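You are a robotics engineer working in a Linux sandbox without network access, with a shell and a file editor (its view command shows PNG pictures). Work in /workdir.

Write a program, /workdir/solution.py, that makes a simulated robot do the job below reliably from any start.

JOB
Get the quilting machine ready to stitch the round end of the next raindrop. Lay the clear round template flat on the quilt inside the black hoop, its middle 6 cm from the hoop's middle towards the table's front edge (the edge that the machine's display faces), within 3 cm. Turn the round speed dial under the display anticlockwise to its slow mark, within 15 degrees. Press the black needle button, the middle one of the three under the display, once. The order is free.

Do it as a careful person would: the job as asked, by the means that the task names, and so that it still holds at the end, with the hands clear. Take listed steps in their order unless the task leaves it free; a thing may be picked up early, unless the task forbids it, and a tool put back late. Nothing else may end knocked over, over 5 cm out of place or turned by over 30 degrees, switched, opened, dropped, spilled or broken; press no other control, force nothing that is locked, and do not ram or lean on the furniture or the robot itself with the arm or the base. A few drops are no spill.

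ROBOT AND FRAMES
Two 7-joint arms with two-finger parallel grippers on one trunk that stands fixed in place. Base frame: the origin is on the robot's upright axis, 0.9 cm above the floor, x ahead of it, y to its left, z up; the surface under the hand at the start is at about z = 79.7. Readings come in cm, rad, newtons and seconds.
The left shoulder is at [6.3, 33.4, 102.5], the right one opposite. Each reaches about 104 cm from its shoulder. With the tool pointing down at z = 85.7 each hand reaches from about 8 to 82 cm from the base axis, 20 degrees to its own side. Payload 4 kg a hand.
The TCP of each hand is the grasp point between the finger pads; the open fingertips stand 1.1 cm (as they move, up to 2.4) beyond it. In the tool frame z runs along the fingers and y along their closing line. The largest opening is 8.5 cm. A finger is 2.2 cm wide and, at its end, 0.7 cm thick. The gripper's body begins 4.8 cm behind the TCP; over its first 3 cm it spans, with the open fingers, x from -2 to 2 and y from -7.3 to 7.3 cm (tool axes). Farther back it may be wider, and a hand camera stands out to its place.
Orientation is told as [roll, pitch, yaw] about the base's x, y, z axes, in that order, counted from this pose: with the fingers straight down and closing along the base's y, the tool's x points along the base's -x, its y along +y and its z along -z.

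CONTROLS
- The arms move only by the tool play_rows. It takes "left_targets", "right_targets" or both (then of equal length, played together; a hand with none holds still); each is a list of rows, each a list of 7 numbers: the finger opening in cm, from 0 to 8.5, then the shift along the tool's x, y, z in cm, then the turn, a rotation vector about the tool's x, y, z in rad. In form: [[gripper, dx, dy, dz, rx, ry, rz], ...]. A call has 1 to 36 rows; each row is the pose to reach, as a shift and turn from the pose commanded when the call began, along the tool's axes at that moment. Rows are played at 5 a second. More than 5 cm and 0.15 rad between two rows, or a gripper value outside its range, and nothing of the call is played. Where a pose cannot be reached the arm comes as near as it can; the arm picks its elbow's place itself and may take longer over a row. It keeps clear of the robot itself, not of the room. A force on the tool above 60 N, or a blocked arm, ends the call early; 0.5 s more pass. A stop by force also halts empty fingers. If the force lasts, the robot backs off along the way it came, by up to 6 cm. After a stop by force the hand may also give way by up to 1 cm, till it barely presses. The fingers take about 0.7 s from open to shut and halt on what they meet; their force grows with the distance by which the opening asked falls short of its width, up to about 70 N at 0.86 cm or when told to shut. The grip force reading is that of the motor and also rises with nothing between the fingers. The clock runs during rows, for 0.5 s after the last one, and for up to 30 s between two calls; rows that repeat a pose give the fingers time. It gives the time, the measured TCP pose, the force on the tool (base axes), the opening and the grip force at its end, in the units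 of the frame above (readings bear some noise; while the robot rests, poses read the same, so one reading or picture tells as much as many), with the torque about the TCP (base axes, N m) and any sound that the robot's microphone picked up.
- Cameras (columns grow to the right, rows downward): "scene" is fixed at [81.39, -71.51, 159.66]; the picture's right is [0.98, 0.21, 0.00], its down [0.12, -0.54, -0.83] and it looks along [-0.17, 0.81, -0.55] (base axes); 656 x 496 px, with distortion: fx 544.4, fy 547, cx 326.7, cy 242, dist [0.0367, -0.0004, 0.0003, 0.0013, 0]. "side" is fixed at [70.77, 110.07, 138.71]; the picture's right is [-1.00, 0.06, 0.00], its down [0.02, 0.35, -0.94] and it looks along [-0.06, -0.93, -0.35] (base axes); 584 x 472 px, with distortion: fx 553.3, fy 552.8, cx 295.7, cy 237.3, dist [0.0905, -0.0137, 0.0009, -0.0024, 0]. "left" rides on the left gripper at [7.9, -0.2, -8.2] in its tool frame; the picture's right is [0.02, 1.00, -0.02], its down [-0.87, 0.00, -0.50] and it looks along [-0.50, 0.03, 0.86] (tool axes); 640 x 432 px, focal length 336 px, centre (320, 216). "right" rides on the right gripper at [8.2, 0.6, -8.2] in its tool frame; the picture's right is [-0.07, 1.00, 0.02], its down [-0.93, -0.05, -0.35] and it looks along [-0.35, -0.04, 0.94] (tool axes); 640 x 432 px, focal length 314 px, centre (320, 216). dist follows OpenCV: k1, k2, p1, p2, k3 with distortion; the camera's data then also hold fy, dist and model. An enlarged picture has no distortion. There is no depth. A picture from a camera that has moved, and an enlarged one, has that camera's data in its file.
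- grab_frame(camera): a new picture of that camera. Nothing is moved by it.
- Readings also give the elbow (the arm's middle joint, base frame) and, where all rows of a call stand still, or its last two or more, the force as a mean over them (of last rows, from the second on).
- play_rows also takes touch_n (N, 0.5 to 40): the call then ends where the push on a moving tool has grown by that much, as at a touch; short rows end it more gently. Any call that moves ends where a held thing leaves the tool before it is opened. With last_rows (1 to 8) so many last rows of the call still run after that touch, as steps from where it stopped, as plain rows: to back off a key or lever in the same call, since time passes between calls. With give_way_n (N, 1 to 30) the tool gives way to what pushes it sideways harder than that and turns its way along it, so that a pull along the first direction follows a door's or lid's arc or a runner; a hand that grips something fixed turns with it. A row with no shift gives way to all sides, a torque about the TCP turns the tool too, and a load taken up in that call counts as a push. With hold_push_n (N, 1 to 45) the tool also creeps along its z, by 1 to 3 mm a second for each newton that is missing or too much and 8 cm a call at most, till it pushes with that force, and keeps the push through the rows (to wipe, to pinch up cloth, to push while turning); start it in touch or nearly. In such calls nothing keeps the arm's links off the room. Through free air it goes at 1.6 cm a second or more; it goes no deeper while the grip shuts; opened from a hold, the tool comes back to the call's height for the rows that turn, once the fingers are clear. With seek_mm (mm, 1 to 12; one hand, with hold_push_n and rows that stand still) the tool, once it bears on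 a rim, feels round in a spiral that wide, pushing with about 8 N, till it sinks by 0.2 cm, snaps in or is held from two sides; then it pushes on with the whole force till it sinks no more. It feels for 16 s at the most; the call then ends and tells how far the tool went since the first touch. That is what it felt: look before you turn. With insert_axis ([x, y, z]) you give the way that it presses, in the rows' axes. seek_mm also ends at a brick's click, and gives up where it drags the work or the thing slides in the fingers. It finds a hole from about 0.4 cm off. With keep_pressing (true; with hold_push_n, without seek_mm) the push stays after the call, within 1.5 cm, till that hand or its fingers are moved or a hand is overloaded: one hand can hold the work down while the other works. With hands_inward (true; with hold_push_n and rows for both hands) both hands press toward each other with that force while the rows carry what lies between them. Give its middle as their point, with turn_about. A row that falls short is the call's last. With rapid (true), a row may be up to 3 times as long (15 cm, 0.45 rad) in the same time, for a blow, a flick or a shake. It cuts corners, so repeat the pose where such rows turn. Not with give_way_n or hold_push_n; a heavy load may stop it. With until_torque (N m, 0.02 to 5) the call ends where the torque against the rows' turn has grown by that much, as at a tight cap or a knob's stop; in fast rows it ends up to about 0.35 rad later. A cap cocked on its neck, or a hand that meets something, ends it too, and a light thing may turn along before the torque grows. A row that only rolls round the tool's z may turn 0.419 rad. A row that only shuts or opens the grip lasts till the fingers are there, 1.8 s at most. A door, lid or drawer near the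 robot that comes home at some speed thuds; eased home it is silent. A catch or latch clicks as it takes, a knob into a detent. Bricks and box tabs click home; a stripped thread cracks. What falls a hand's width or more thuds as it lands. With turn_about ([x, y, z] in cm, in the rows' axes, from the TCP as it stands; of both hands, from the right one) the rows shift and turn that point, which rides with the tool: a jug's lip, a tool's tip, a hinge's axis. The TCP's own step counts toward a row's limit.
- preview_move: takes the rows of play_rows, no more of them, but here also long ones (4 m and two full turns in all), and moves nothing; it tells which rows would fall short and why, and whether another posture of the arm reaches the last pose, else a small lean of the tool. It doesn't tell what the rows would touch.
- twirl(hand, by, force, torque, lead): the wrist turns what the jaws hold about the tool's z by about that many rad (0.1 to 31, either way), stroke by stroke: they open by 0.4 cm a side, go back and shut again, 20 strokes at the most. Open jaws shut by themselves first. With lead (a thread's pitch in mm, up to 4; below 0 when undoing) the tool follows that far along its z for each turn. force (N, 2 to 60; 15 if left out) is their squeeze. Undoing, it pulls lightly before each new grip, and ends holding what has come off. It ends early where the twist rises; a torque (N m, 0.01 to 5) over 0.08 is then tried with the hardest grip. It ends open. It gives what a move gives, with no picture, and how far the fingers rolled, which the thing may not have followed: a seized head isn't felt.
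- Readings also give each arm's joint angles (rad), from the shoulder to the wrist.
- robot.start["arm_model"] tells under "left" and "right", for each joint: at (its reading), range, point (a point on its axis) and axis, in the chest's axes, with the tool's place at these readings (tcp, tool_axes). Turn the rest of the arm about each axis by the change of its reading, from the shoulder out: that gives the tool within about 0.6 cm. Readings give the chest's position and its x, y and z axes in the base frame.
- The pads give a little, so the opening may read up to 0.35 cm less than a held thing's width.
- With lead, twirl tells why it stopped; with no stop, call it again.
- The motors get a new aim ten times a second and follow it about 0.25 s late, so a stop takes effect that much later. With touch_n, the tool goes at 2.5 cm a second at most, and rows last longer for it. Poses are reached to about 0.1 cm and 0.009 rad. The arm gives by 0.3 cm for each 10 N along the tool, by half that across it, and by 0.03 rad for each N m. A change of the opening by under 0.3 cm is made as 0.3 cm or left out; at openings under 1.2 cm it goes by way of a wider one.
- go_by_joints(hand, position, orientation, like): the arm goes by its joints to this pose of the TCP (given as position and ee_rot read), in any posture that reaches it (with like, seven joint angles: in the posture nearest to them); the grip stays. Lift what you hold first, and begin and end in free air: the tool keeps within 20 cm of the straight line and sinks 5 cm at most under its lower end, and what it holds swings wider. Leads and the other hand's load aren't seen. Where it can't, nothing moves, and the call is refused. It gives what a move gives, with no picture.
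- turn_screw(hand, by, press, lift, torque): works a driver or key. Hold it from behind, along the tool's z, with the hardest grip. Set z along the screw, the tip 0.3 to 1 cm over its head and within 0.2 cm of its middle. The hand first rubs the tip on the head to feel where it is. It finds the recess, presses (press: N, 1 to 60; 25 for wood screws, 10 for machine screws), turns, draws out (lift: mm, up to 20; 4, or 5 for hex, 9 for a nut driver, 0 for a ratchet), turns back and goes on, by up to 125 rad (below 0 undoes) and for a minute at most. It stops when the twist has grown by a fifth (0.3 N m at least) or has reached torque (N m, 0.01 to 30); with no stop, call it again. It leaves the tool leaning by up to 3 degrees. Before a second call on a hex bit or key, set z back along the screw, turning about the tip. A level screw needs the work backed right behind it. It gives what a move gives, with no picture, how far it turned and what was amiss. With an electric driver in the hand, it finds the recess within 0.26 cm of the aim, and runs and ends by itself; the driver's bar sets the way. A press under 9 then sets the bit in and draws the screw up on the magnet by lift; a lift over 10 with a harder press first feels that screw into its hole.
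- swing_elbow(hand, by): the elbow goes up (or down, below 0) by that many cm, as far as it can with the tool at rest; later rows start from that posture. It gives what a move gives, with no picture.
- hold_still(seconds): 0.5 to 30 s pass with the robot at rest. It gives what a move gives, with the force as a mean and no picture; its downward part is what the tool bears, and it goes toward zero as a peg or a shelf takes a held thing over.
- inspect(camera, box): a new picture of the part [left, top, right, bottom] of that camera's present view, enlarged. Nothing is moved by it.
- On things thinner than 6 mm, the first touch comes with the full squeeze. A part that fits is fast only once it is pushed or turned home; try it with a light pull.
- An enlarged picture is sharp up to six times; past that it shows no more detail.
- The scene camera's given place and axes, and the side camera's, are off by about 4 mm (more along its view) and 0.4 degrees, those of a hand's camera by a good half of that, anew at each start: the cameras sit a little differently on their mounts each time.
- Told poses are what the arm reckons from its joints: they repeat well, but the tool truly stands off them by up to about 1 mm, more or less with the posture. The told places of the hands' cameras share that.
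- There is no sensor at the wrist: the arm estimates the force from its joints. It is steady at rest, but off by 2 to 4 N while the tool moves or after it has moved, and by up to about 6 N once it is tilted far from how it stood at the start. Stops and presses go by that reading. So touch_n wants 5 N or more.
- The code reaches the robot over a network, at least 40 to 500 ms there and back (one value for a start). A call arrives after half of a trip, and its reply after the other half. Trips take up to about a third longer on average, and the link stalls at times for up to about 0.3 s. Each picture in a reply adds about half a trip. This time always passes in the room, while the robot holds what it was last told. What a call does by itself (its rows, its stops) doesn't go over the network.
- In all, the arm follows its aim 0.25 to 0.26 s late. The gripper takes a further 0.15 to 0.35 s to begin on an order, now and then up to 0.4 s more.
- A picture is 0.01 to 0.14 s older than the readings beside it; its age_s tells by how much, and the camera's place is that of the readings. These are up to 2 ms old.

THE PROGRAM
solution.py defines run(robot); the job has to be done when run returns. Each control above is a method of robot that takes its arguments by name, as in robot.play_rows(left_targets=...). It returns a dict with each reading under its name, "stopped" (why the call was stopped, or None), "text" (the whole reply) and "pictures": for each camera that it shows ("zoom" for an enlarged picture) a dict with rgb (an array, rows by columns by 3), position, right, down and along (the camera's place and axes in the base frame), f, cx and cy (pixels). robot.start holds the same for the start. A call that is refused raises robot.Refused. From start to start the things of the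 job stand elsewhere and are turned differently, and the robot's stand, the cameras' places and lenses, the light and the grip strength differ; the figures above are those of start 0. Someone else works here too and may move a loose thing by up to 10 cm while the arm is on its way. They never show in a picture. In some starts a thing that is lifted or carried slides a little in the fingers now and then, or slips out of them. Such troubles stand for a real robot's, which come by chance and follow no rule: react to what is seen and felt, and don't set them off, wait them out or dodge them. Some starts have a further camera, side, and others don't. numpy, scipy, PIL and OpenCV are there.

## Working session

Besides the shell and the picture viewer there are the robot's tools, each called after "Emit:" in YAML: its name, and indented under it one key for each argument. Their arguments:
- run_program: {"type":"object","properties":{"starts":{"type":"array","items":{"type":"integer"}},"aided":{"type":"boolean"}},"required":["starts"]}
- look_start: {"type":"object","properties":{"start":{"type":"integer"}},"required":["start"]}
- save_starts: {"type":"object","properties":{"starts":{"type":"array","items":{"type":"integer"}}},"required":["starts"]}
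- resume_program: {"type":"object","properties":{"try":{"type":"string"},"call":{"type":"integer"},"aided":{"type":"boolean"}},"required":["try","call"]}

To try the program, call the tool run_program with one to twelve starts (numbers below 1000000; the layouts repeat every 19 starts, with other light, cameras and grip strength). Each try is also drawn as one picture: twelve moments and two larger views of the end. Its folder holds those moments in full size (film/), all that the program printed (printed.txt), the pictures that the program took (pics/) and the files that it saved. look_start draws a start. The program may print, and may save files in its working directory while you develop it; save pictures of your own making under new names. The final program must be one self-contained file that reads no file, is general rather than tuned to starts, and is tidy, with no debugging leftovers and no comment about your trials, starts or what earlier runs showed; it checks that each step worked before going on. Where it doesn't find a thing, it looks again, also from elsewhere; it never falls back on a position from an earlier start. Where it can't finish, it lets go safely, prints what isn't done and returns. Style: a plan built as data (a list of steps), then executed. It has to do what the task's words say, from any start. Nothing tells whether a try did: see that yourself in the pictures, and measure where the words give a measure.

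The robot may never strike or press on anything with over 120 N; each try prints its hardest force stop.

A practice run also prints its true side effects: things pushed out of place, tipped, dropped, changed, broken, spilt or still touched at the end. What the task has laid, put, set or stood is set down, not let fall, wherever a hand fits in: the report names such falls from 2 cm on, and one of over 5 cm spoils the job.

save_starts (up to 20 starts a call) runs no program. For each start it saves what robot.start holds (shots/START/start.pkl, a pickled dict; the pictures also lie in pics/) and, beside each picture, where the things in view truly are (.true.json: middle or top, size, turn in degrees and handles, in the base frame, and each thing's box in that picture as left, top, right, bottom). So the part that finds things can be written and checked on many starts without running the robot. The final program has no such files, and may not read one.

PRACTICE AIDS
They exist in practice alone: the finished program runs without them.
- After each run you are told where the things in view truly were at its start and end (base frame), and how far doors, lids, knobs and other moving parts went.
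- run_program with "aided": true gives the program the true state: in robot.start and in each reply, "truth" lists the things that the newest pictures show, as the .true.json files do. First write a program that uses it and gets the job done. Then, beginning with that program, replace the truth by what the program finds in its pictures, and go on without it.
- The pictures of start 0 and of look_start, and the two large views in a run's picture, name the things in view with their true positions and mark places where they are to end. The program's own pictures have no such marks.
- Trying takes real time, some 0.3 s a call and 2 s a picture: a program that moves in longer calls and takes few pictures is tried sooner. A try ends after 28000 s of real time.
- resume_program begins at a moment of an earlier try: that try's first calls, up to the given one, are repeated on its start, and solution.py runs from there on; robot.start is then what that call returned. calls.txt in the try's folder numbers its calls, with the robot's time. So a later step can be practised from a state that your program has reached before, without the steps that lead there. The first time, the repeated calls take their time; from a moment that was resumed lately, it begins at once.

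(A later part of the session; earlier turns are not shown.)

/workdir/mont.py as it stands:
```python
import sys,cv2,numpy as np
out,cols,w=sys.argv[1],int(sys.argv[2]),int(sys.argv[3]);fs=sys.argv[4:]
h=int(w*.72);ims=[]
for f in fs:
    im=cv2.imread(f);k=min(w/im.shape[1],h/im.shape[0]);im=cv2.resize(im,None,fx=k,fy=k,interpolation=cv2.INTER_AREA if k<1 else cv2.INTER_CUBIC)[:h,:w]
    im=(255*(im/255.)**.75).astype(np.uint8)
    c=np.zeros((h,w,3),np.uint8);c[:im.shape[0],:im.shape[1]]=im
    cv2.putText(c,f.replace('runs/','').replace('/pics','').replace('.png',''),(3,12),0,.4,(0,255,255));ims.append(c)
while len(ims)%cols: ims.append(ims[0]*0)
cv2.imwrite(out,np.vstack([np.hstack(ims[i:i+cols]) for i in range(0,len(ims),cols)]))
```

View /workdir/pics/m.png

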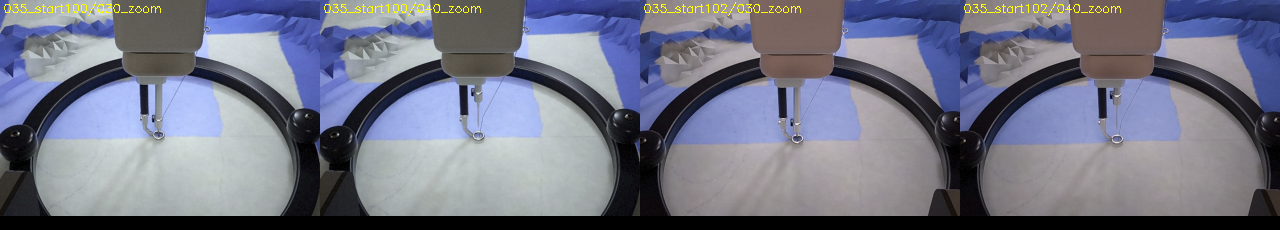

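Emit:
run_program:
  starts: [112,113,114,115,116,117,118,119,120,121,122,123]

```text
start 112: the program ran to its end; ended at 194 s after 102 calls; force stops 0; side effects: none; picture: runs/036_start112/film.png
truly, at the start (base frame, cm): round quilting template middle [44.7, 6.8, 70.5], turned 130.0 degrees; machine bed top [86.9, 15.4, 70.2], turned -89.0 degrees; speed dial middle [80.2, 15.3, 91.0], turned to 70.0 degrees (shut 0.0, open 140.0); needle up and down button middle [80.9, 15.3, 96.1], slid to -0.0 (shut 0.0, open 0.2)
truly, at the end (base frame, cm): round quilting template middle [79.3, 14.8, 70.8], turned 112.0 degrees; machine bed top [86.9, 15.4, 70.2], turned -89.0 degrees; speed dial middle [80.2, 15.3, 91.0], turned to 0.2 degrees (shut 0.0, open 140.0); needle up and down button middle [80.9, 15.3, 96.1], slid to -0.0 (shut 0.0, open 0.2); start and stop button middle [80.8, 18.4, 96.1], slid to -0.0 (shut 0.0, open 0.2); machine lamp button middle [80.9, 12.1, 96.1], slid to -0.0 (shut 0.0, open 0.2); machine power switch middle [88.7, 18.8, 94.7], turned to 7.0 degrees (shut -7.0, open 7.0); thread tension dial middle [88.3, 11.8, 92.0], turned to 70.0 degrees (shut 0.0, open 140.0); foot lifter lever middle [92.2, 19.2, 89.2], turned to -0.0 degrees (shut 0.0, open 50.0); needle bar middle [87.0, 15.4, 77.3], slid to 2.95 (shut 0.0, open 3.0); practice quilt square middle [72.0, -42.4, 70.5], its own corners [[61.0, -33.0, 70.5], [62.5, -53.2, 70.5], [82.9, -51.7, 70.5], [81.3, -31.4, 70.5]], 100% lying open; quilting foot middle [86.8, 16.4, 74.2], slid to -0.0 (shut 0.0, open 0.8); quilting hoop middle [85.1, 14.8, 72.2], turned -89.0 degrees
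truly, parts that move: speed dial turns from 0 (shut) to 140 (open) degrees: 70 at the start, 0 to 70 on the way, 0.2 at the end; needle up and down button slides from 0 (shut) to 2 (open) mm: -0 at the start, -0 to -0 on the way, -0 at the end; machine lamp button slides from 0 (shut) to 2 (open) mm: -0 at the start, -0 to -0 on the way, -0 at the end; start and stop button slides from 0 (shut) to 2 (open) mm: -0 at the start, -0 to -0 on the way, -0 at the end; thread tension dial turns from 0 (shut) to 140 (open) degrees: 70 at the start, 70 to 70 on the way, 70 at the end; machine power switch turns from -7 (shut) to 7 (open) degrees: 7 at the start, 7 to 7 on the way, 7 at the end; foot lifter lever turns from 0 (shut) to 50 (open) degrees: -0 at the start, -0 to -0 on the way, -0 at the end; handwheel turns from 0 (shut) to 360 (open) degrees: 0 at the start, 0 to 179.1 on the way, 179.1 at the end

start 113: the program ran to its end; ended at 216 s after 102 calls; force stops 0; side effects: none; picture: runs/036_start113/film.png
truly, at the start (base frame, cm): round quilting template middle [53.3, 11.1, 70.3], turned -118.0 degrees; machine bed top [91.5, 16.7, 70.0], turned -87.0 degrees; speed dial middle [84.9, 16.4, 90.7], turned to 70.0 degrees (shut 0.0, open 140.0); needle up and down button middle [85.6, 16.5, 95.8], slid to -0.0 (shut 0.0, open 0.2)
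truly, at the end (base frame, cm): round quilting template middle [84.5, 16.5, 70.7], turned -135.0 degrees; machine bed top [91.5, 16.7, 70.0], turned -87.0 degrees; speed dial middle [84.9, 16.4, 90.7], turned to 0.9 degrees (shut 0.0, open 140.0); needle up and down button middle [85.6, 16.5, 95.8], slid to -0.0 (shut 0.0, open 0.2); start and stop button middle [85.4, 19.6, 95.8], slid to -0.0 (shut 0.0, open 0.2); machine lamp button middle [85.7, 13.3, 95.8], slid to -0.0 (shut 0.0, open 0.2); machine power switch middle [93.2, 20.2, 94.5], turned to 7.0 degrees (shut -7.0, open 7.0); thread tension dial middle [93.1, 13.2, 91.7], turned to 70.0 degrees (shut 0.0, open 140.0); foot lifter lever middle [96.8, 20.7, 89.0], turned to -0.0 degrees (shut 0.0, open 50.0); needle bar middle [91.6, 16.8, 77.1], slid to 2.94 (shut 0.0, open 3.0); quilting foot middle [91.5, 17.7, 74.1], slid to -0.0 (shut 0.0, open 0.8); quilting hoop middle [89.8, 16.2, 72.1], turned -87.0 degrees
truly, parts that move: speed dial turns from 0 (shut) to 140 (open) degrees: 70 at the start, 0.9 to 70 on the way, 0.9 at the end; needle up and down button slides from 0 (shut) to 2 (open) mm: -0 at the start, -0 to -0 on the way, -0 at the end; machine lamp button slides from 0 (shut) to 2 (open) mm: -0 at the start, -0 to -0 on the way, -0 at the end; start and stop button slides from 0 (shut) to 2 (open) mm: -0 at the start, -0 to -0 on the way, -0 at the end; thread tension dial turns from 0 (shut) to 140 (open) degrees: 70 at the start, 70 to 70 on the way, 70 at the end; machine power switch turns from -7 (shut) to 7 (open) degrees: 7 at the start, 7 to 7 on the way, 7 at the end; foot lifter lever turns from 0 (shut) to 50 (open) degrees: -0 at the start, -0 to -0 on the way, -0 at the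 end; handwheel turns from 0 (shut) to 360 (open) degrees: 0 at the start, 0 to 179.1 on the way, 179.1 at the end

start 114: the program ran to its end; ended at 195 s after 102 calls; force stops 0; side effects: none; picture: runs/036_start114/film.png
truly, at the start (base frame, cm): round quilting template middle [41.6, 7.5, 80.0], turned 164.0 degrees; machine bed top [93.6, 18.1, 79.7], turned -88.0 degrees; speed dial middle [86.0, 17.7, 103.4], turned to 70.0 degrees (shut 0.0, open 140.0); needle up and down button middle [86.7, 17.8, 109.2], slid to -0.0 (shut 0.0, open 0.2)
truly, at the end (base frame, cm): round quilting template middle [85.2, 17.3, 80.4], turned 153.0 degrees; machine bed top [93.6, 18.1, 79.7], turned -88.0 degrees; speed dial middle [86.0, 17.7, 103.4], turned to 0.4 degrees (shut 0.0, open 140.0); needle up and down button middle [86.7, 17.8, 109.2], slid to -0.0 (shut 0.0, open 0.2); start and stop button middle [86.6, 21.4, 109.2], slid to -0.0 (shut 0.0, open 0.2); machine lamp button middle [86.9, 14.2, 109.2], slid to -0.0 (shut 0.0, open 0.2); machine power switch middle [95.5, 22.0, 107.7], turned to 7.0 degrees (shut -7.0, open 7.0); thread tension dial middle [95.3, 14.0, 104.6], turned to 70.0 degrees (shut 0.0, open 140.0); needle bar middle [93.7, 18.1, 87.7], slid to 3.38 (shut 0.0, open 3.4)
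truly, parts that move: speed dial turns from 0 (shut) to 140 (open) degrees: 70 at the start, 0.4 to 70 on the way, 0.4 at the end; needle up and down button slides from 0 (shut) to 2 (open) mm: -0 at the start, -0 to -0 on the way, -0 at the end; machine lamp button slides from 0 (shut) to 2 (open) mm: -0 at the start, -0 to -0 on the way, -0 at the end; start and stop button slides from 0 (shut) to 2 (open) mm: -0 at the start, -0 to -0 on the way, -0 at the end; thread tension dial turns from 0 (shut) to 140 (open) degrees: 70 at the start, 70 to 70 on the way, 70 at the end; machine power switch turns from -7 (shut) to 7 (open) degrees: 7 at the start, 7 to 7 on the way, 7 at the end; foot lifter lever turns from 0 (shut) to 50 (open) degrees: -0 at the start, -0 to -0 on the way, -0 at the end; quilting foot slides from 0 (shut) to 10 (open) mm: -0 at the start, -0 to -0 on the way, -0 at the end

start 115: the program ran to its end; ended at 184 s after 92 calls; force stops 0; side effects: none; picture: runs/036_start115/film.png
truly, at the start (base frame, cm): round quilting template middle [45.0, -5.8, 73.7], turned 142.0 degrees; machine bed top [93.2, 16.0, 73.4], turned -84.0 degrees; speed dial middle [86.3, 15.2, 95.2], turned to 70.0 degrees (shut 0.0, open 140.0); needle up and down button middle [86.9, 15.3, 100.5], slid to -0.0 (shut 0.0, open 0.2)
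truly, at the end (base frame, cm): round quilting template middle [85.4, 14.4, 74.0], turned 123.0 degrees; machine bed top [93.2, 16.0, 73.4], turned -84.0 degrees; speed dial middle [86.3, 15.2, 95.2], turned to -0.0 degrees (shut 0.0, open 140.0); needle up and down button middle [86.9, 15.3, 100.5], slid to -0.0 (shut 0.0, open 0.2); start and stop button middle [86.6, 18.6, 100.5], slid to -0.0 (shut 0.0, open 0.2); machine lamp button middle [87.3, 12.0, 100.5], slid to -0.0 (shut 0.0, open 0.2); machine power switch middle [94.7, 19.7, 99.1], turned to 7.0 degrees (shut -7.0, open 7.0); thread tension dial middle [95.1, 12.4, 96.2], turned to 70.0 degrees (shut 0.0, open 140.0); foot lifter lever middle [98.4, 20.5, 93.3], turned to -0.0 degrees (shut 0.0, open 50.0); needle bar middle [93.3, 16.0, 80.8], slid to 3.1 (shut 0.0, open 3.1)
truly, parts that move: speed dial turns from 0 (shut) to 140 (open) degrees: 70 at the start, 0 to 70 on the way, -0 at the end; needle up and down button slides from 0 (shut) to 2 (open) mm: -0 at the start, -0 to -0 on the way, -0 at the end; machine lamp button slides from 0 (shut) to 2 (open) mm: -0 at the start, -0 to -0 on the way, -0 at the end; start and stop button slides from 0 (shut) to 2 (open) mm: -0 at the start, -0 to -0 on the way, -0 at the end; machine power switch turns from -7 (shut) to 7 (open) degrees: 7 at the start, 7 to 7 on the way, 7 at the end; thread tension dial turns from 0 (shut) to 140 (open) degrees: 70 at the start, 70 to 70 on the way, 70 at the end; foot lifter lever turns from 0 (shut) to 50 (open) degrees: -0 at the start, -0 to -0 on the way, -0 at the end; quilting foot slides from 0 (shut) to 9 (open) mm: -0 at the start, -0 to -0 on the way, -0 at the end

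start 116: the program ran to its end; ended at 216 s after 102 calls; force stops 0; side effects: none; picture: runs/036_start116/film.png
truly, at the start (base frame, cm): round quilting template middle [49.0, 4.7, 70.8], turned -8.0 degrees; machine bed top [85.0, 12.3, 70.5], turned -88.0 degrees; speed dial middle [78.3, 12.1, 91.5], turned to 70.0 degrees (shut 0.0, open 140.0); needle up and down button middle [79.0, 12.1, 96.7], slid to -0.0 (shut 0.0, open 0.2); machine lamp button middle [79.1, 8.9, 96.7], slid to -0.0 (shut 0.0, open 0.2); start and stop button middle [78.9, 15.3, 96.7], slid to -0.0 (shut 0.0, open 0.2)
truly, at the end (base frame, cm): round quilting template middle [77.5, 12.0, 71.2], turned -29.0 degrees; machine bed top [85.0, 12.3, 70.5], turned -88.0 degrees; speed dial middle [78.3, 12.1, 91.5], turned to -0.0 degrees (shut 0.0, open 140.0); needle up and down button middle [79.0, 12.1, 96.7], slid to -0.0 (shut 0.0, open 0.2); start and stop button middle [78.9, 15.3, 96.7], slid to -0.0 (shut 0.0, open 0.2); machine lamp button middle [79.1, 8.9, 96.7], slid to -0.0 (shut 0.0, open 0.2); machine power switch middle [86.8, 15.8, 95.3], turned to 7.0 degrees (shut -7.0, open 7.0); foot lifter lever middle [90.4, 16.3, 89.7], turned to -0.0 degrees (shut 0.0, open 50.0); needle bar middle [85.1, 12.3, 77.7], slid to 2.98 (shut 0.0, open 3.0); quilting foot middle [84.9, 13.3, 74.6], slid to -0.0 (shut 0.0, open 0.8); practice quilt square middle [71.3, -46.3, 70.8], its own corners [[59.9, -37.0, 70.8], [61.9, -57.5, 70.8], [82.4, -55.5, 70.9], [80.4, -35.0, 70.8]], 100% lying open; quilting hoop middle [83.3, 11.7, 72.6], turned -88.0 degrees
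truly, parts that move: speed dial turns from 0 (shut) to 140 (open) degrees: 70 at the start, -0 to 70 on the way, -0 at the end; needle up and down button slides from 0 (shut) to 2 (open) mm: -0 at the start, -0 to -0 on the way, -0 at the end; machine lamp button slides from 0 (shut) to 2 (open) mm: -0 at the start, -0 to -0 on the way, -0 at the end; start and stop button slides from 0 (shut) to 2 (open) mm: -0 at the start, -0 to -0 on the way, -0 at the end; machine power switch turns from -7 (shut) to 7 (open) degrees: 7 at the start, 7 to 7 on the way, 7 at the end; foot lifter lever turns from 0 (shut) to 50 (open) degrees: -0 at the start, -0 to -0 on the way, -0 at the end; handwheel turns from 0 (shut) to 360 (open) degrees: 0 at the start, 0 to 179.1 on the way, 179.1 at the end; quilting foot slides from 0 (shut) to 8 (open) mm: -0 at the start, -0 to -0 on the way, -0 at the end

start 117: the program ran to its end; ended at 218 s after 93 calls; force stops 0; side effects: none; picture: runs/036_start117/film.png
truly, at the start (base frame, cm): round quilting template middle [46.6, -0.8, 73.4], turned 147.0 degrees; machine bed top [92.0, 7.9, 73.1], turned -90.0 degrees; speed dial middle [85.0, 7.9, 94.9], turned to 70.0 degrees (shut 0.0, open 140.0); needle up and down button middle [85.7, 7.9, 100.2], slid to -0.0 (shut 0.0, open 0.2)
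truly, at the end (base frame, cm): round quilting template middle [84.2, 7.4, 73.8], turned 132.0 degrees; machine bed top [92.0, 7.9, 73.1], turned -90.0 degrees; speed dial middle [85.0, 7.9, 94.9], turned to 1.0 degrees (shut 0.0, open 140.0); needle up and down button middle [85.7, 7.9, 100.2], slid to -0.0 (shut 0.0, open 0.2); start and stop button middle [85.7, 11.2, 100.2], slid to -0.0 (shut 0.0, open 0.2); machine lamp button middle [85.7, 4.6, 100.2], slid to -0.0 (shut 0.0, open 0.2); machine power switch middle [93.9, 11.5, 98.8], turned to 7.0 degrees (shut -7.0, open 7.0)
truly, parts that move: speed dial turns from 0 (shut) to 140 (open) degrees: 70 at the start, 1 to 70 on the way, 1 at the end; needle up and down button slides from 0 (shut) to 2 (open) mm: -0 at the start, -0 to -0 on the way, -0 at the end; start and stop button slides from 0 (shut) to 2 (open) mm: -0 at the start, -0 to -0 on the way, -0 at the end; machine lamp button slides from 0 (shut) to 2 (open) mm: -0 at the start, -0 to -0 on the way, -0 at the end; machine power switch turns from -7 (shut) to 7 (open) degrees: 7 at the start, 7 to 7 on the way, 7 at the end; thread tension dial turns from 0 (shut) to 140 (open) degrees: 70 at the start, 70 to 70 on the way, 70 at the end; foot lifter lever turns from 0 (shut) to 50 (open) degrees: -0 at the start, -0 to -0 on the way, -0 at the end; quilting foot slides from 0 (shut) to 9 (open) mm: -0 at the start, -0 to -0 on the way, -0 at the end

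start 118: the program ran to its end; ended at 290 s after 154 calls; force stops 0; side effects: none; picture: runs/036_start118/film.png
truly, at the start (base frame, cm): round quilting template middle [33.6, 7.9, 79.7], turned 107.0 degrees; machine bed top [85.6, 17.3, 79.4], turned -86.0 degrees; speed dial middle [78.1, 16.8, 102.8], turned to 70.0 degrees (shut 0.0, open 140.0); needle up and down button middle [78.9, 16.8, 108.6], slid to -0.0 (shut 0.0, open 0.2); start and stop button middle [78.6, 20.3, 108.6], slid to -0.0 (shut 0.0, open 0.2)
truly, at the end (base frame, cm): round quilting template middle [77.4, 16.7, 80.1], turned 83.0 degrees; machine bed top [85.6, 17.3, 79.4], turned -86.0 degrees; speed dial middle [78.1, 16.8, 102.8], turned to 0.3 degrees (shut 0.0, open 140.0); needle up and down button middle [78.9, 16.8, 108.6], slid to -0.0 (shut 0.0, open 0.2); start and stop button middle [78.6, 20.3, 108.6], slid to -0.0 (shut 0.0, open 0.2); machine lamp button middle [79.2, 13.3, 108.6], slid to -0.0 (shut 0.0, open 0.2); machine power switch middle [87.4, 21.3, 107.1], turned to 7.0 degrees (shut -7.0, open 7.0); thread tension dial middle [87.5, 13.4, 104.0], turned to 70.0 degrees (shut 0.0, open 140.0); foot lifter lever middle [91.4, 22.0, 100.8], turned to -0.0 degrees (shut 0.0, open 50.0); needle bar middle [85.7, 17.4, 87.4], slid to 3.33 (shut 0.0, open 3.3); quilting foot middle [85.5, 18.5, 84.0], slid to -0.0 (shut 0.0, open 0.9); quilting hoop middle [83.6, 16.7, 81.7], turned -85.0 degrees; practice quilt square middle [73.0, -48.7, 79.7], its own corners [[59.9, -38.9, 79.7], [63.1, -61.6, 79.7], [85.9, -58.4, 79.8], [82.7, -35.7, 79.7]], 100% lying open
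truly, parts that move: speed dial turns from 0 (shut) to 140 (open) degrees: 70 at the start, 0.1 to 70 on the way, 0.3 at the end; needle up and down button slides from 0 (shut) to 2 (open) mm: -0 at the start, -0 to -0 on the way, -0 at the end; start and stop button slides from 0 (shut) to 2 (open) mm: -0 at the start, -0 to -0 on the way, -0 at the end; machine lamp button slides from 0 (shut) to 2 (open) mm: -0 at the start, -0 to -0 on the way, -0 at the end; thread tension dial turns from 0 (shut) to 140 (open) degrees: 70 at the start, 70 to 70 on the way, 70 at the end; machine power switch turns from -7 (shut) to 7 (open) degrees: 7 at the start, 7 to 7 on the way, 7 at the end; foot lifter lever turns from 0 (shut) to 50 (open) degrees: -0 at the start, -0 to -0 on the way, -0 at the end; handwheel turns from 0 (shut) to 360 (open) degrees: 0 at the start, 0 to 179.2 on the way, 179.2 at the end
While trying to lay the template in the hoop: the left hand did not arrive: stopped in row 8 (left hand): the held thing left the tool; the commanded pose is now the measured one

start 119: the program ran to its end; ended at 324 s after 149 calls; force stops 0; side effects: none; picture: runs/036_start119/film.png
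truly, at the start (base frame, cm): round quilting template middle [48.1, 3.7, 80.8], turned -101.0 degrees; machine bed top [95.2, 5.2, 80.5], turned -95.0 degrees; speed dial middle [87.7, 5.8, 104.0], turned to 70.0 degrees (shut 0.0, open 140.0); needle up and down button middle [88.4, 5.8, 109.8], slid to -0.0 (shut 0.0, open 0.2)
truly, at the end (base frame, cm): round quilting template middle [87.5, 5.1, 81.2], turned -122.0 degrees; machine bed top [95.2, 5.2, 80.5], turned -95.0 degrees; speed dial middle [87.7, 5.8, 104.0], turned to 0.7 degrees (shut 0.0, open 140.0); needle up and down button middle [88.4, 5.8, 109.8], slid to -0.0 (shut 0.0, open 0.2); start and stop button middle [88.7, 9.3, 109.8], slid to -0.0 (shut 0.0, open 0.2); machine lamp button middle [88.1, 2.2, 109.8], slid to -0.0 (shut 0.0, open 0.2)
truly, parts that move: speed dial turns from 0 (shut) to 140 (open) degrees: 70 at the start, 0.7 to 70.1 on the way, 0.7 at the end; needle up and down button slides from 0 (shut) to 2 (open) mm: -0 at the start, -0 to -0 on the way, -0 at the end; start and stop button slides from 0 (shut) to 2 (open) mm: -0 at the start, -0 to -0 on the way, -0 at the end; machine lamp button slides from 0 (shut) to 2 (open) mm: -0 at the start, -0 to -0 on the way, -0 at the end; machine power switch turns from -7 (shut) to 7 (open) degrees: 7 at the start, 7 to 7 on the way, 7 at the end; thread tension dial turns from 0 (shut) to 140 (open) degrees: 70 at the start, 70 to 70 on the way, 70 at the end; foot lifter lever turns from 0 (shut) to 50 (open) degrees: -0 at the start, -0 to -0 on the way, -0 at the end; quilting foot slides from 0 (shut) to 9 (open) mm: -0 at the start, -0 to -0 on the way, -0 at the end
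While trying to lay the template in the hoop: the left hand did not arrive: stopped in row 9 (left hand): the held thing left the tool; the commanded pose is now the measured one

start 120: the program ran to its end; ended at 234 s after 102 calls; force stops 0; side effects: none; picture: runs/036_start120/film.png
truly, at the start (base frame, cm): round quilting template middle [38.4, 4.6, 73.5], turned -178.0 degrees; machine bed top [86.1, 7.9, 73.2], turned -90.0 degrees; speed dial middle [79.2, 7.8, 94.8], turned to 70.0 degrees (shut 0.0, open 140.0); needle up and down button middle [79.8, 7.8, 100.1], slid to -0.0 (shut 0.0, open 0.2)
truly, at the end (base frame, cm): round quilting template middle [78.8, 7.4, 73.9], turned 173.0 degrees; machine bed top [86.1, 7.9, 73.2], turned -90.0 degrees; speed dial middle [79.2, 7.8, 94.8], turned to 0.0 degrees (shut 0.0, open 140.0); needle up and down button middle [79.8, 7.8, 100.1], slid to -0.0 (shut 0.0, open 0.2); start and stop button middle [79.8, 11.1, 100.1], slid to -0.0 (shut 0.0, open 0.2); machine lamp button middle [79.9, 4.6, 100.1], slid to -0.0 (shut 0.0, open 0.2); machine power switch middle [88.0, 11.4, 98.8], turned to 7.0 degrees (shut -7.0, open 7.0); foot lifter lever middle [91.7, 11.8, 93.0], turned to -0.0 degrees (shut 0.0, open 50.0); purple clip jaw middle [74.0, 58.4, 74.3], turned to -0.0 degrees (shut 0.0, open 29.0); thread tension dial middle [87.5, 4.1, 95.9], turned to 70.0 degrees (shut 0.0, open 140.0); binding clip middle [74.0, 58.4, 73.6], turned -172.0 degrees; needle bar middle [86.2, 7.9, 80.6], slid to 3.07 (shut 0.0, open 3.1); practice quilt square middle [70.1, -52.1, 73.5], its own corners [[58.7, -42.1, 73.6], [60.1, -63.3, 73.6], [81.3, -61.8, 73.6], [79.8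, -40.7, 73.6]], 100% lying open; quilting foot middle [86.0, 8.9, 77.4], slid to -0.0 (shut 0.0, open 0.9); quilting hoop middle [84.1, 7.4, 75.3], turned -90.0 degrees
truly, parts that move: speed dial turns from 0 (shut) to 140 (open) degrees: 70 at the start, 0 to 70 on the way, 0 at the end; needle up and down button slides from 0 (shut) to 2 (open) mm: -0 at the start, -0 to -0 on the way, -0 at the end; machine lamp button slides from 0 (shut) to 2 (open) mm: -0 at the start, -0 to -0 on the way, -0 at the end; start and stop button slides from 0 (shut) to 2 (open) mm: -0 at the start, -0 to -0 on the way, -0 at the end; machine power switch turns from -7 (shut) to 7 (open) degrees: 7 at the start, 7 to 7 on the way, 7 at the end; thread tension dial turns from 0 (shut) to 140 (open) degrees: 70 at the start, 70 to 70 on the way, 70 at the end; foot lifter lever turns from 0 (shut) to 50 (open) degrees: -0 at the start, -0 to -0 on the way, -0 at the end; handwheel turns from 0 (shut) to 360 (open) degrees: 0 at the start, 0 to 179.2 on the way, 179.2 at the end

start 121: the program ran to its end; ended at 182 s after 93 calls; force stops 0; side effects: none; picture: runs/036_start121/film.png
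truly, at the start (base frame, cm): round quilting template middle [54.3, -13.0, 79.1], turned -83.0 degrees; machine bed top [94.3, -0.4, 78.8], turned -95.0 degrees; speed dial middle [86.9, 0.2, 101.7], turned to 70.0 degrees (shut 0.0, open 140.0); needle up and down button middle [87.7, 0.1, 107.4], slid to -0.0 (shut 0.0, open 0.2)
truly, at the end (base frame, cm): round quilting template middle [85.8, 0.3, 79.5], turned -97.0 degrees; machine bed top [94.3, -0.4, 78.8], turned -95.0 degrees; speed dial middle [86.9, 0.2, 101.7], turned to 0.7 degrees (shut 0.0, open 140.0); needle up and down button middle [87.7, 0.1, 107.4], slid to -0.0 (shut 0.0, open 0.2); purple clip jaw middle [78.5, 52.4, 79.9], turned to -0.0 degrees (shut 0.0, open 29.0); binding clip middle [78.5, 52.4, 79.2], turned -112.0 degrees; start and stop button middle [88.0, 3.6, 107.4], slid to -0.0 (shut 0.0, open 0.2)
truly, parts that move: speed dial turns from 0 (shut) to 140 (open) degrees: 70 at the start, 0.7 to 70 on the way, 0.7 at the end; needle up and down button slides from 0 (shut) to 2 (open) mm: -0 at the start, -0 to -0 on the way, -0 at the end; machine lamp button slides from 0 (shut) to 2 (open) mm: -0 at the start, -0 to -0 on the way, -0 at the end; start and stop button slides from 0 (shut) to 2 (open) mm: -0 at the start, -0 to -0 on the way, -0 at the end; machine power switch turns from -7 (shut) to 7 (open) degrees: 7 at the start, 7 to 7 on the way, 7 at the end; thread tension dial turns from 0 (shut) to 140 (open) degrees: 70 at the start, 70 to 70 on the way, 70 at the end; foot lifter lever turns from 0 (shut) to 50 (open) degrees: -0 at the start, -0 to -0 on the way, -0 at the end; quilting foot slides from 0 (shut) to 9 (open) mm: -0 at the start, -0 to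 -0 on the way, -0 at the end

start 122: the program ran to its end; ended at 195 s after 102 calls; force stops 0; side effects: none; picture: runs/036_start122/film.png
truly, at the start (base frame, cm): round quilting template middle [44.9, 6.1, 79.8], turned 105.0 degrees; machine bed top [89.3, 16.8, 79.6], turned -87.0 degrees; speed dial middle [81.8, 16.4, 102.8], turned to 70.0 degrees (shut 0.0, open 140.0); needle up and down button middle [82.6, 16.4, 108.5], slid to -0.0 (shut 0.0, open 0.2)
truly, at the end (base frame, cm): round quilting template middle [81.0, 15.9, 80.2], turned 85.0 degrees; machine bed top [89.3, 16.8, 79.6], turned -87.0 degrees; speed dial middle [81.8, 16.4, 102.8], turned to 0.2 degrees (shut 0.0, open 140.0); needle up and down button middle [82.6, 16.4, 108.5], slid to -0.0 (shut 0.0, open 0.2); start and stop button middle [82.4, 20.0, 108.5], slid to -0.0 (shut 0.0, open 0.2); machine lamp button middle [82.8, 12.9, 108.5], slid to -0.0 (shut 0.0, open 0.2); machine power switch middle [91.1, 20.7, 107.0], turned to 7.0 degrees (shut -7.0, open 7.0); thread tension dial middle [91.1, 12.9, 103.9], turned to 70.0 degrees (shut 0.0, open 140.0); needle bar middle [89.4, 16.9, 87.5], slid to 3.3 (shut 0.0, open 3.3); foot lifter lever middle [95.1, 21.4, 100.8], turned to -0.0 degrees (shut 0.0, open 50.0); quilting foot middle [89.1, 18.0, 84.1], slid to -0.0 (shut 0.0, open 0.9); quilting hoop middle [87.4, 16.1, 81.8], turned -87.0 degrees
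truly, parts that move: speed dial turns from 0 (shut) to 140 (open) degrees: 70 at the start, 0.2 to 70 on the way, 0.2 at the end; needle up and down button slides from 0 (shut) to 2 (open) mm: -0 at the start, -0 to -0 on the way, -0 at the end; machine lamp button slides from 0 (shut) to 2 (open) mm: -0 at the start, -0 to -0 on the way, -0 at the end; start and stop button slides from 0 (shut) to 2 (open) mm: -0 at the start, -0 to -0 on the way, -0 at the end; thread tension dial turns from 0 (shut) to 140 (open) degrees: 70 at the start, 70 to 70 on the way, 70 at the end; machine power switch turns from -7 (shut) to 7 (open) degrees: 7 at the start, 7 to 7 on the way, 7 at the end; foot lifter lever turns from 0 (shut) to 50 (open) degrees: -0 at the start, -0 to -0 on the way, -0 at the end; handwheel turns from 0 (shut) to 360 (open) degrees: 0 at the start, 0 to 179.2 on the way, 179.2 at the end

start 123: the program ran to its end; ended at 186 s after 93 calls; force stops 0; side effects: none; picture: runs/036_start123/film.png
truly, at the start (base frame, cm): round quilting template middle [47.7, -5.3, 73.3], turned -2.0 degrees; machine bed top [88.4, 3.6, 73.0], turned -95.0 degrees; speed dial middle [81.6, 4.1, 94.4], turned to 70.0 degrees (shut 0.0, open 140.0); needle up and down button middle [82.2, 4.0, 99.7], slid to -0.0 (shut 0.0, open 0.2)
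truly, at the end (base frame, cm): round quilting template middle [81.3, 3.2, 73.6], turned -20.0 degrees; machine bed top [88.4, 3.6, 73.0], turned -95.0 degrees; speed dial middle [81.6, 4.1, 94.4], turned to 0.5 degrees (shut 0.0, open 140.0); needle up and down button middle [82.2, 4.0, 99.7], slid to -0.0 (shut 0.0, open 0.2); start and stop button middle [82.5, 7.3, 99.7], slid to -0.0 (shut 0.0, open 0.2); purple clip jaw middle [73.3, 53.7, 74.1], turned to -0.0 degrees (shut 0.0, open 29.0); binding clip middle [73.3, 53.7, 73.4], turned -166.0 degrees; machine lamp button middle [82.0, 0.8, 99.7], slid to -0.0 (shut 0.0, open 0.2); machine power switch middle [90.6, 6.9, 98.3], turned to 7.0 degrees (shut -7.0, open 7.0); practice quilt square middle [67.5, -54.3, 73.3], its own corners [[57.1, -43.6, 73.3], [56.7, -64.6, 73.3], [77.7, -65.0, 73.3], [78.1, -44.0, 73.3]], 100% lying open
truly, parts that move: speed dial turns from 0 (shut) to 140 (open) degrees: 70 at the start, 0.5 to 70 on the way, 0.5 at the end; needle up and down button slides from 0 (shut) to 2 (open) mm: -0 at the start, -0 to -0 on the way, -0 at the end; machine lamp button slides from 0 (shut) to 2 (open) mm: -0 at the start, -0 to -0 on the way, -0 at the end; start and stop button slides from 0 (shut) to 2 (open) mm: -0 at the start, -0 to -0 on the way, -0 at the end; machine power switch turns from -7 (shut) to 7 (open) degrees: 7 at the start, 7 to 7 on the way, 7 at the end; thread tension dial turns from 0 (shut) to 140 (open) degrees: 70 at the start, 70 to 70 on the way, 70 at the end; foot lifter lever turns from 0 (shut) to 50 (open) degrees: -0 at the start, -0 to -0 on the way, -0 at the end; handwheel turns from 0 (shut) to 360 (open) degrees: 0 at the start, 0 to 179.2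 on the way, 179.2 at the end
```

```bash
cd /workdir && fs=""; for s in 117 119 121; do z=($(ls runs/036_start$s/pics/*zoom.png)); echo $s ${#z[@]}; fs="$fs ${z[0]} ${z[2]}"; done; python3 mont.py pics/m.png 2 400 $fs; for d in runs/035_start* runs/036_start*; do echo -n "$(basename $d):$(grep -c inspect $d/calls.txt) "; done; echo; for d in 035_start105 036_start118 036_start119; do echo == $d; sed -n 72,102p runs/$d/calls.txt | cut -c1-90 | tr '\n' ';'; echo; ls runs/$d/pics | grep png | tr '\n' ' ' | cut -c1-3000; echo; done
```

```text
117 5
119 5
121 5
035_start100:5 035_start101:5 035_start102:5 035_start103:5 035_start104:5 035_start105:5 035_start106:5 035_start107:5 035_start108:5 035_start109:5 035_start110:5 035_start111:5 036_start112:5 036_start113:5 036_start114:5 036_start115:5 036_start116:5 036_start117:5 036_start118:5 036_start119:5 036_start120:5 036_start121:5 036_start122:5 036_start123:5 
== 035_start105
72 137.3 s play_rows;73 141.3 s play_rows;74 143.1 s play_rows;75 145.2 s play_rows;76 146.8 s play_rows;77 151.0 s play_rows;78 151.1 s grab_frame;79 153.0 s play_rows;80 154.6 s play_rows;81 159.7 s go_by_joints;82 161.3 s play_rows;83 163.1 s play_rows;84 167.8 s go_by_joints;85 169.4 s play_rows;86 172.8 s play_rows;87 172.9 s grab_frame;88 175.8 s play_rows;89 175.9 s grab_frame;90 178.7 s play_rows;91 178.8 s grab_frame;92 184.0 s go_by_joints;93 187.5 s play_rows;94 187.6 s grab_frame;95 190.3 s play_rows;96 190.3 s grab_frame;97 192.2 s play_rows;98 194.4 s play_rows;99 196.4 s play_rows;100 196.5 s grab_frame;101 198.8 s play_rows;102 201.1 s play_rows;
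000_left.png 000_right.png 000_scene.png 000_side.png 002_right.png 004_right.png 015_left.png 017_left.png 020_left.png 022_left.png 030_zoom.png 032_zoom.png 040_zoom.png 042_zoom.png 052_zoom.png 055_left.png 060_right.png 063_right.png 068_right.png 073_right.png 076_right.png 082_right.png 084_right.png 088_right.png 098_right.png 109_right.png 111_right.png 114_left.png 117_right.png 120_right.png 124_right.png 128_right.png 131_right.png 135_right.png 138_right.png 141_right.png 151_right.png 153_right.png 161_right.png 163_right.png 

== 036_start118
72 130.7 s play_rows;73 132.7 s play_rows;74 132.7 s grab_frame;75 135.1 s play_rows;76 135.2 s grab_frame;77 141.7 s go_by_joints;78 143.3 s play_rows;79 143.3 s grab_frame;80 145.3 s play_rows;81 146.9 s play_rows;82 150.7 s play_rows;83 152.4 s play_rows;84 154.3 s play_rows;85 155.9 s play_rows;86 160.1 s play_rows;87 160.2 s grab_frame;88 162.5 s play_rows;89 164.1 s play_rows;90 169.1 s go_by_joints;91 170.6 s play_rows;92 172.4 s play_rows;93 176.9 s go_by_joints;94 177.8 s play_rows;95 181.2 s play_rows;96 181.2 s grab_frame;97 183.6 s play_rows;98 183.7 s grab_frame;99 186.7 s play_rows;100 186.8 s grab_frame;101 191.8 s go_by_joints;102 196.3 s play_rows;
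000_left.png 000_right.png 000_scene.png 000_side.png 002_right.png 004_right.png 015_left.png 017_left.png 020_left.png 022_left.png 030_zoom.png 032_zoom.png 040_zoom.png 042_zoom.png 053_zoom.png 055_left.png 060_right.png 063_right.png 068_right.png 071_right.png 075_right.png 080_right.png 084_right.png 087_right.png 092_right.png 094_right.png 098_right.png 108_right.png 119_right.png 121_right.png 123_left.png 127_right.png 129_right.png 134_right.png 137_right.png 142_right.png 145_right.png 148_right.png 153_right.png 155_right.png 159_right.png 168_right.png 170_right.png 177_right.png 178_right.png 

== 036_start119
72 144.1 s play_rows;73 146.3 s play_rows;74 146.6 s grab_frame;75 149.3 s play_rows;76 149.7 s grab_frame;77 156.4 s go_by_joints;78 158.1 s play_rows;79 158.3 s grab_frame;80 160.6 s play_rows;81 162.4 s play_rows;82 166.6 s play_rows;83 168.6 s play_rows;84 170.8 s play_rows;85 172.6 s play_rows;86 177.1 s play_rows;87 177.3 s grab_frame;88 180.0 s play_rows;89 181.8 s play_rows;90 187.6 s go_by_joints;91 189.6 s play_rows;92 191.7 s play_rows;93 196.1 s go_by_joints;94 197.9 s play_rows;95 201.4 s play_rows;96 201.8 s grab_frame;97 204.4 s play_rows;98 204.7 s grab_frame;99 208.8 s play_rows;100 209.2 s grab_frame;101 212.3 s play_rows;102 220.1 s go_by_joints;
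000_left.png 000_right.png 000_scene.png 000_side.png 002_right.png 004_right.png 015_left.png 017_left.png 020_left.png 023_left.png 030_zoom.png 033_zoom.png 040_zoom.png 043_zoom.png 053_zoom.png 056_left.png 061_right.png 064_right.png 069_right.png 072_right.png 076_right.png 081_right.png 085_right.png 088_right.png 093_right.png 096_right.png 100_right.png 110_right.png 121_right.png 123_right.png 126_left.png 131_right.png 133_right.png 138_right.png 142_right.png 146_right.png 150_right.png 152_right.png 156_right.png 165_right.png 167_right.png 174_right.png 175_right.png 
```

View /workdir/pics/m.png

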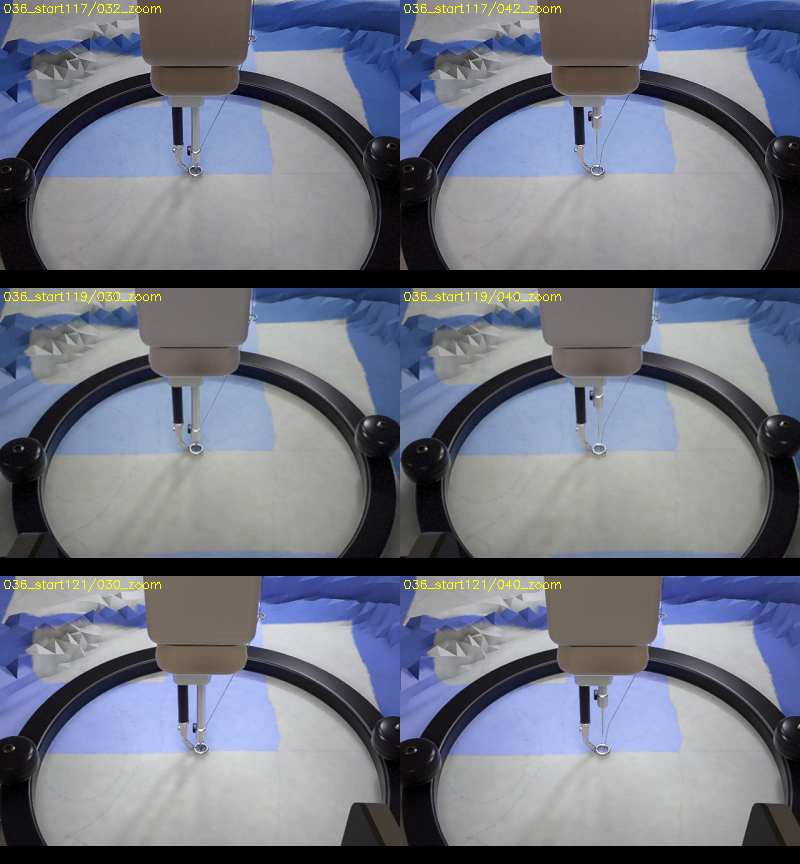

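```bash
cd /workdir && python3 mont.py pics/m.png 3 420 runs/035_start105/pics/{098,117,120}_right.png runs/036_start118/pics/{108,127,129}_right.png runs/036_start119/pics/{110,131,133}_right.png
python3 - <<'E'
import numpy as np
# start: template end, hoop middle (None if not reported), bed top, turn
D={100:((87.2,5.5),None,(95.2,5.2),-95),101:((78.6,7.3),(84.1,7.5),0,-90),102:((85.9,-.2),None,(94.3,-.4),-95),103:((80.7,16.5),(87.3,16.2),0,-87),
104:((81.5,3.3),None,(88.4,3.6),-95),105:((80.3,8.7),(85.9,9),0,-87),106:((80.8,11.5),(86.5,11.4),0,-87),107:((75.8,9.7),(81.3,9.9),0,-86),
108:((83.7,2.2),None,(90.5,2.2),-94),109:((80.4,15.1),(86.1,15.8),0,-83),110:((83.3,15.8),(89.2,16.1),0,-88),111:((80.5,-2),None,(87.3,-2),-96),
112:((79.3,14.8),(85.1,14.8),0,-89),113:((84.5,16.5),(89.8,16.2),0,-87),114:((85.2,17.3),None,(93.6,18.1),-88),115:((85.4,14.4),None,(93.2,16),-84),
116:((77.5,12),(83.3,11.7),0,-88),117:((84.2,7.4),None,(92,7.9),-90),118:((77.4,16.7),(83.6,16.7),0,-86),119:((87.5,5.1),None,(95.2,5.2),-95),
120:((78.8,7.4),(84.1,7.4),0,-90),121:((85.8,.3),None,(94.3,-.4),-95),122:((81,15.9),(87.4,16.1),0,-87),123:((81.3,3.2),None,(88.4,3.6),-95)}
for s,(t,h,b,a) in D.items():
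    a=np.radians(a+90);i=np.array([np.cos(a),np.sin(a)]);l=np.array([-i[1],i[0]])
    hh=np.array(h) if h else np.array(b)-2*i-0.5*l
    print(s,round(float(np.linalg.norm(np.array(t)-(hh-6*i))),1),'' if h else '(est)',end=' | ')
E
echo; md5sum solution.py; cat runs/03[56]_start*/printed.txt
```

```text
100 0.1 (est) | 101 0.5  | 102 0.4 (est) | 103 0.9  | 104 1.2 (est) | 105 0.4  | 106 0.5  | 107 0.5  | 108 1.2 (est) | 109 0.3  | 110 0.1  | 111 1.3 (est) | 112 0.2  | 113 0.9  | 114 0.4 (est) | 115 0.3 (est) | 116 0.5  | 117 0.2 (est) | 118 0.5  | 119 0.4 (est) | 120 0.7  | 121 0.7 (est) | 122 0.4  | 123 1.1 (est) | 
2318f3a9d63d7cd727f3c5d0403fb8e5  solution.py
While trying to lay the template in the hoop: the left hand did not arrive: stopped in row 7 (left hand): the held thing left the tool; the commanded pose is now the measured one
While trying to lay the template in the hoop: the left hand did not arrive: stopped in row 8 (left hand): the held thing left the tool; the commanded pose is now the measured one
While trying to lay the template in the hoop: the left hand did not arrive: stopped in row 9 (left hand): the held thing left the tool; the commanded pose is now the measured one
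```

View /workdir/pics/m.png

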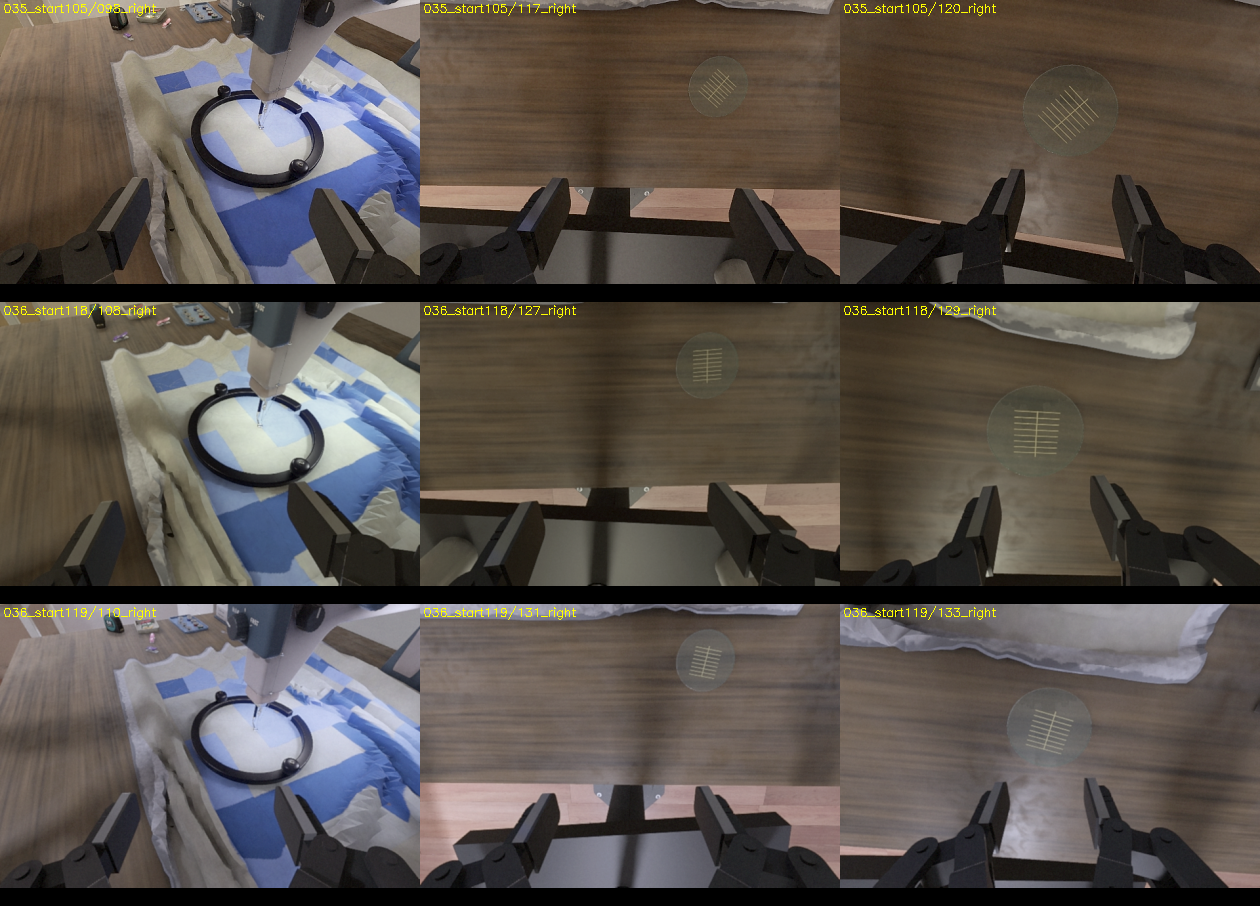

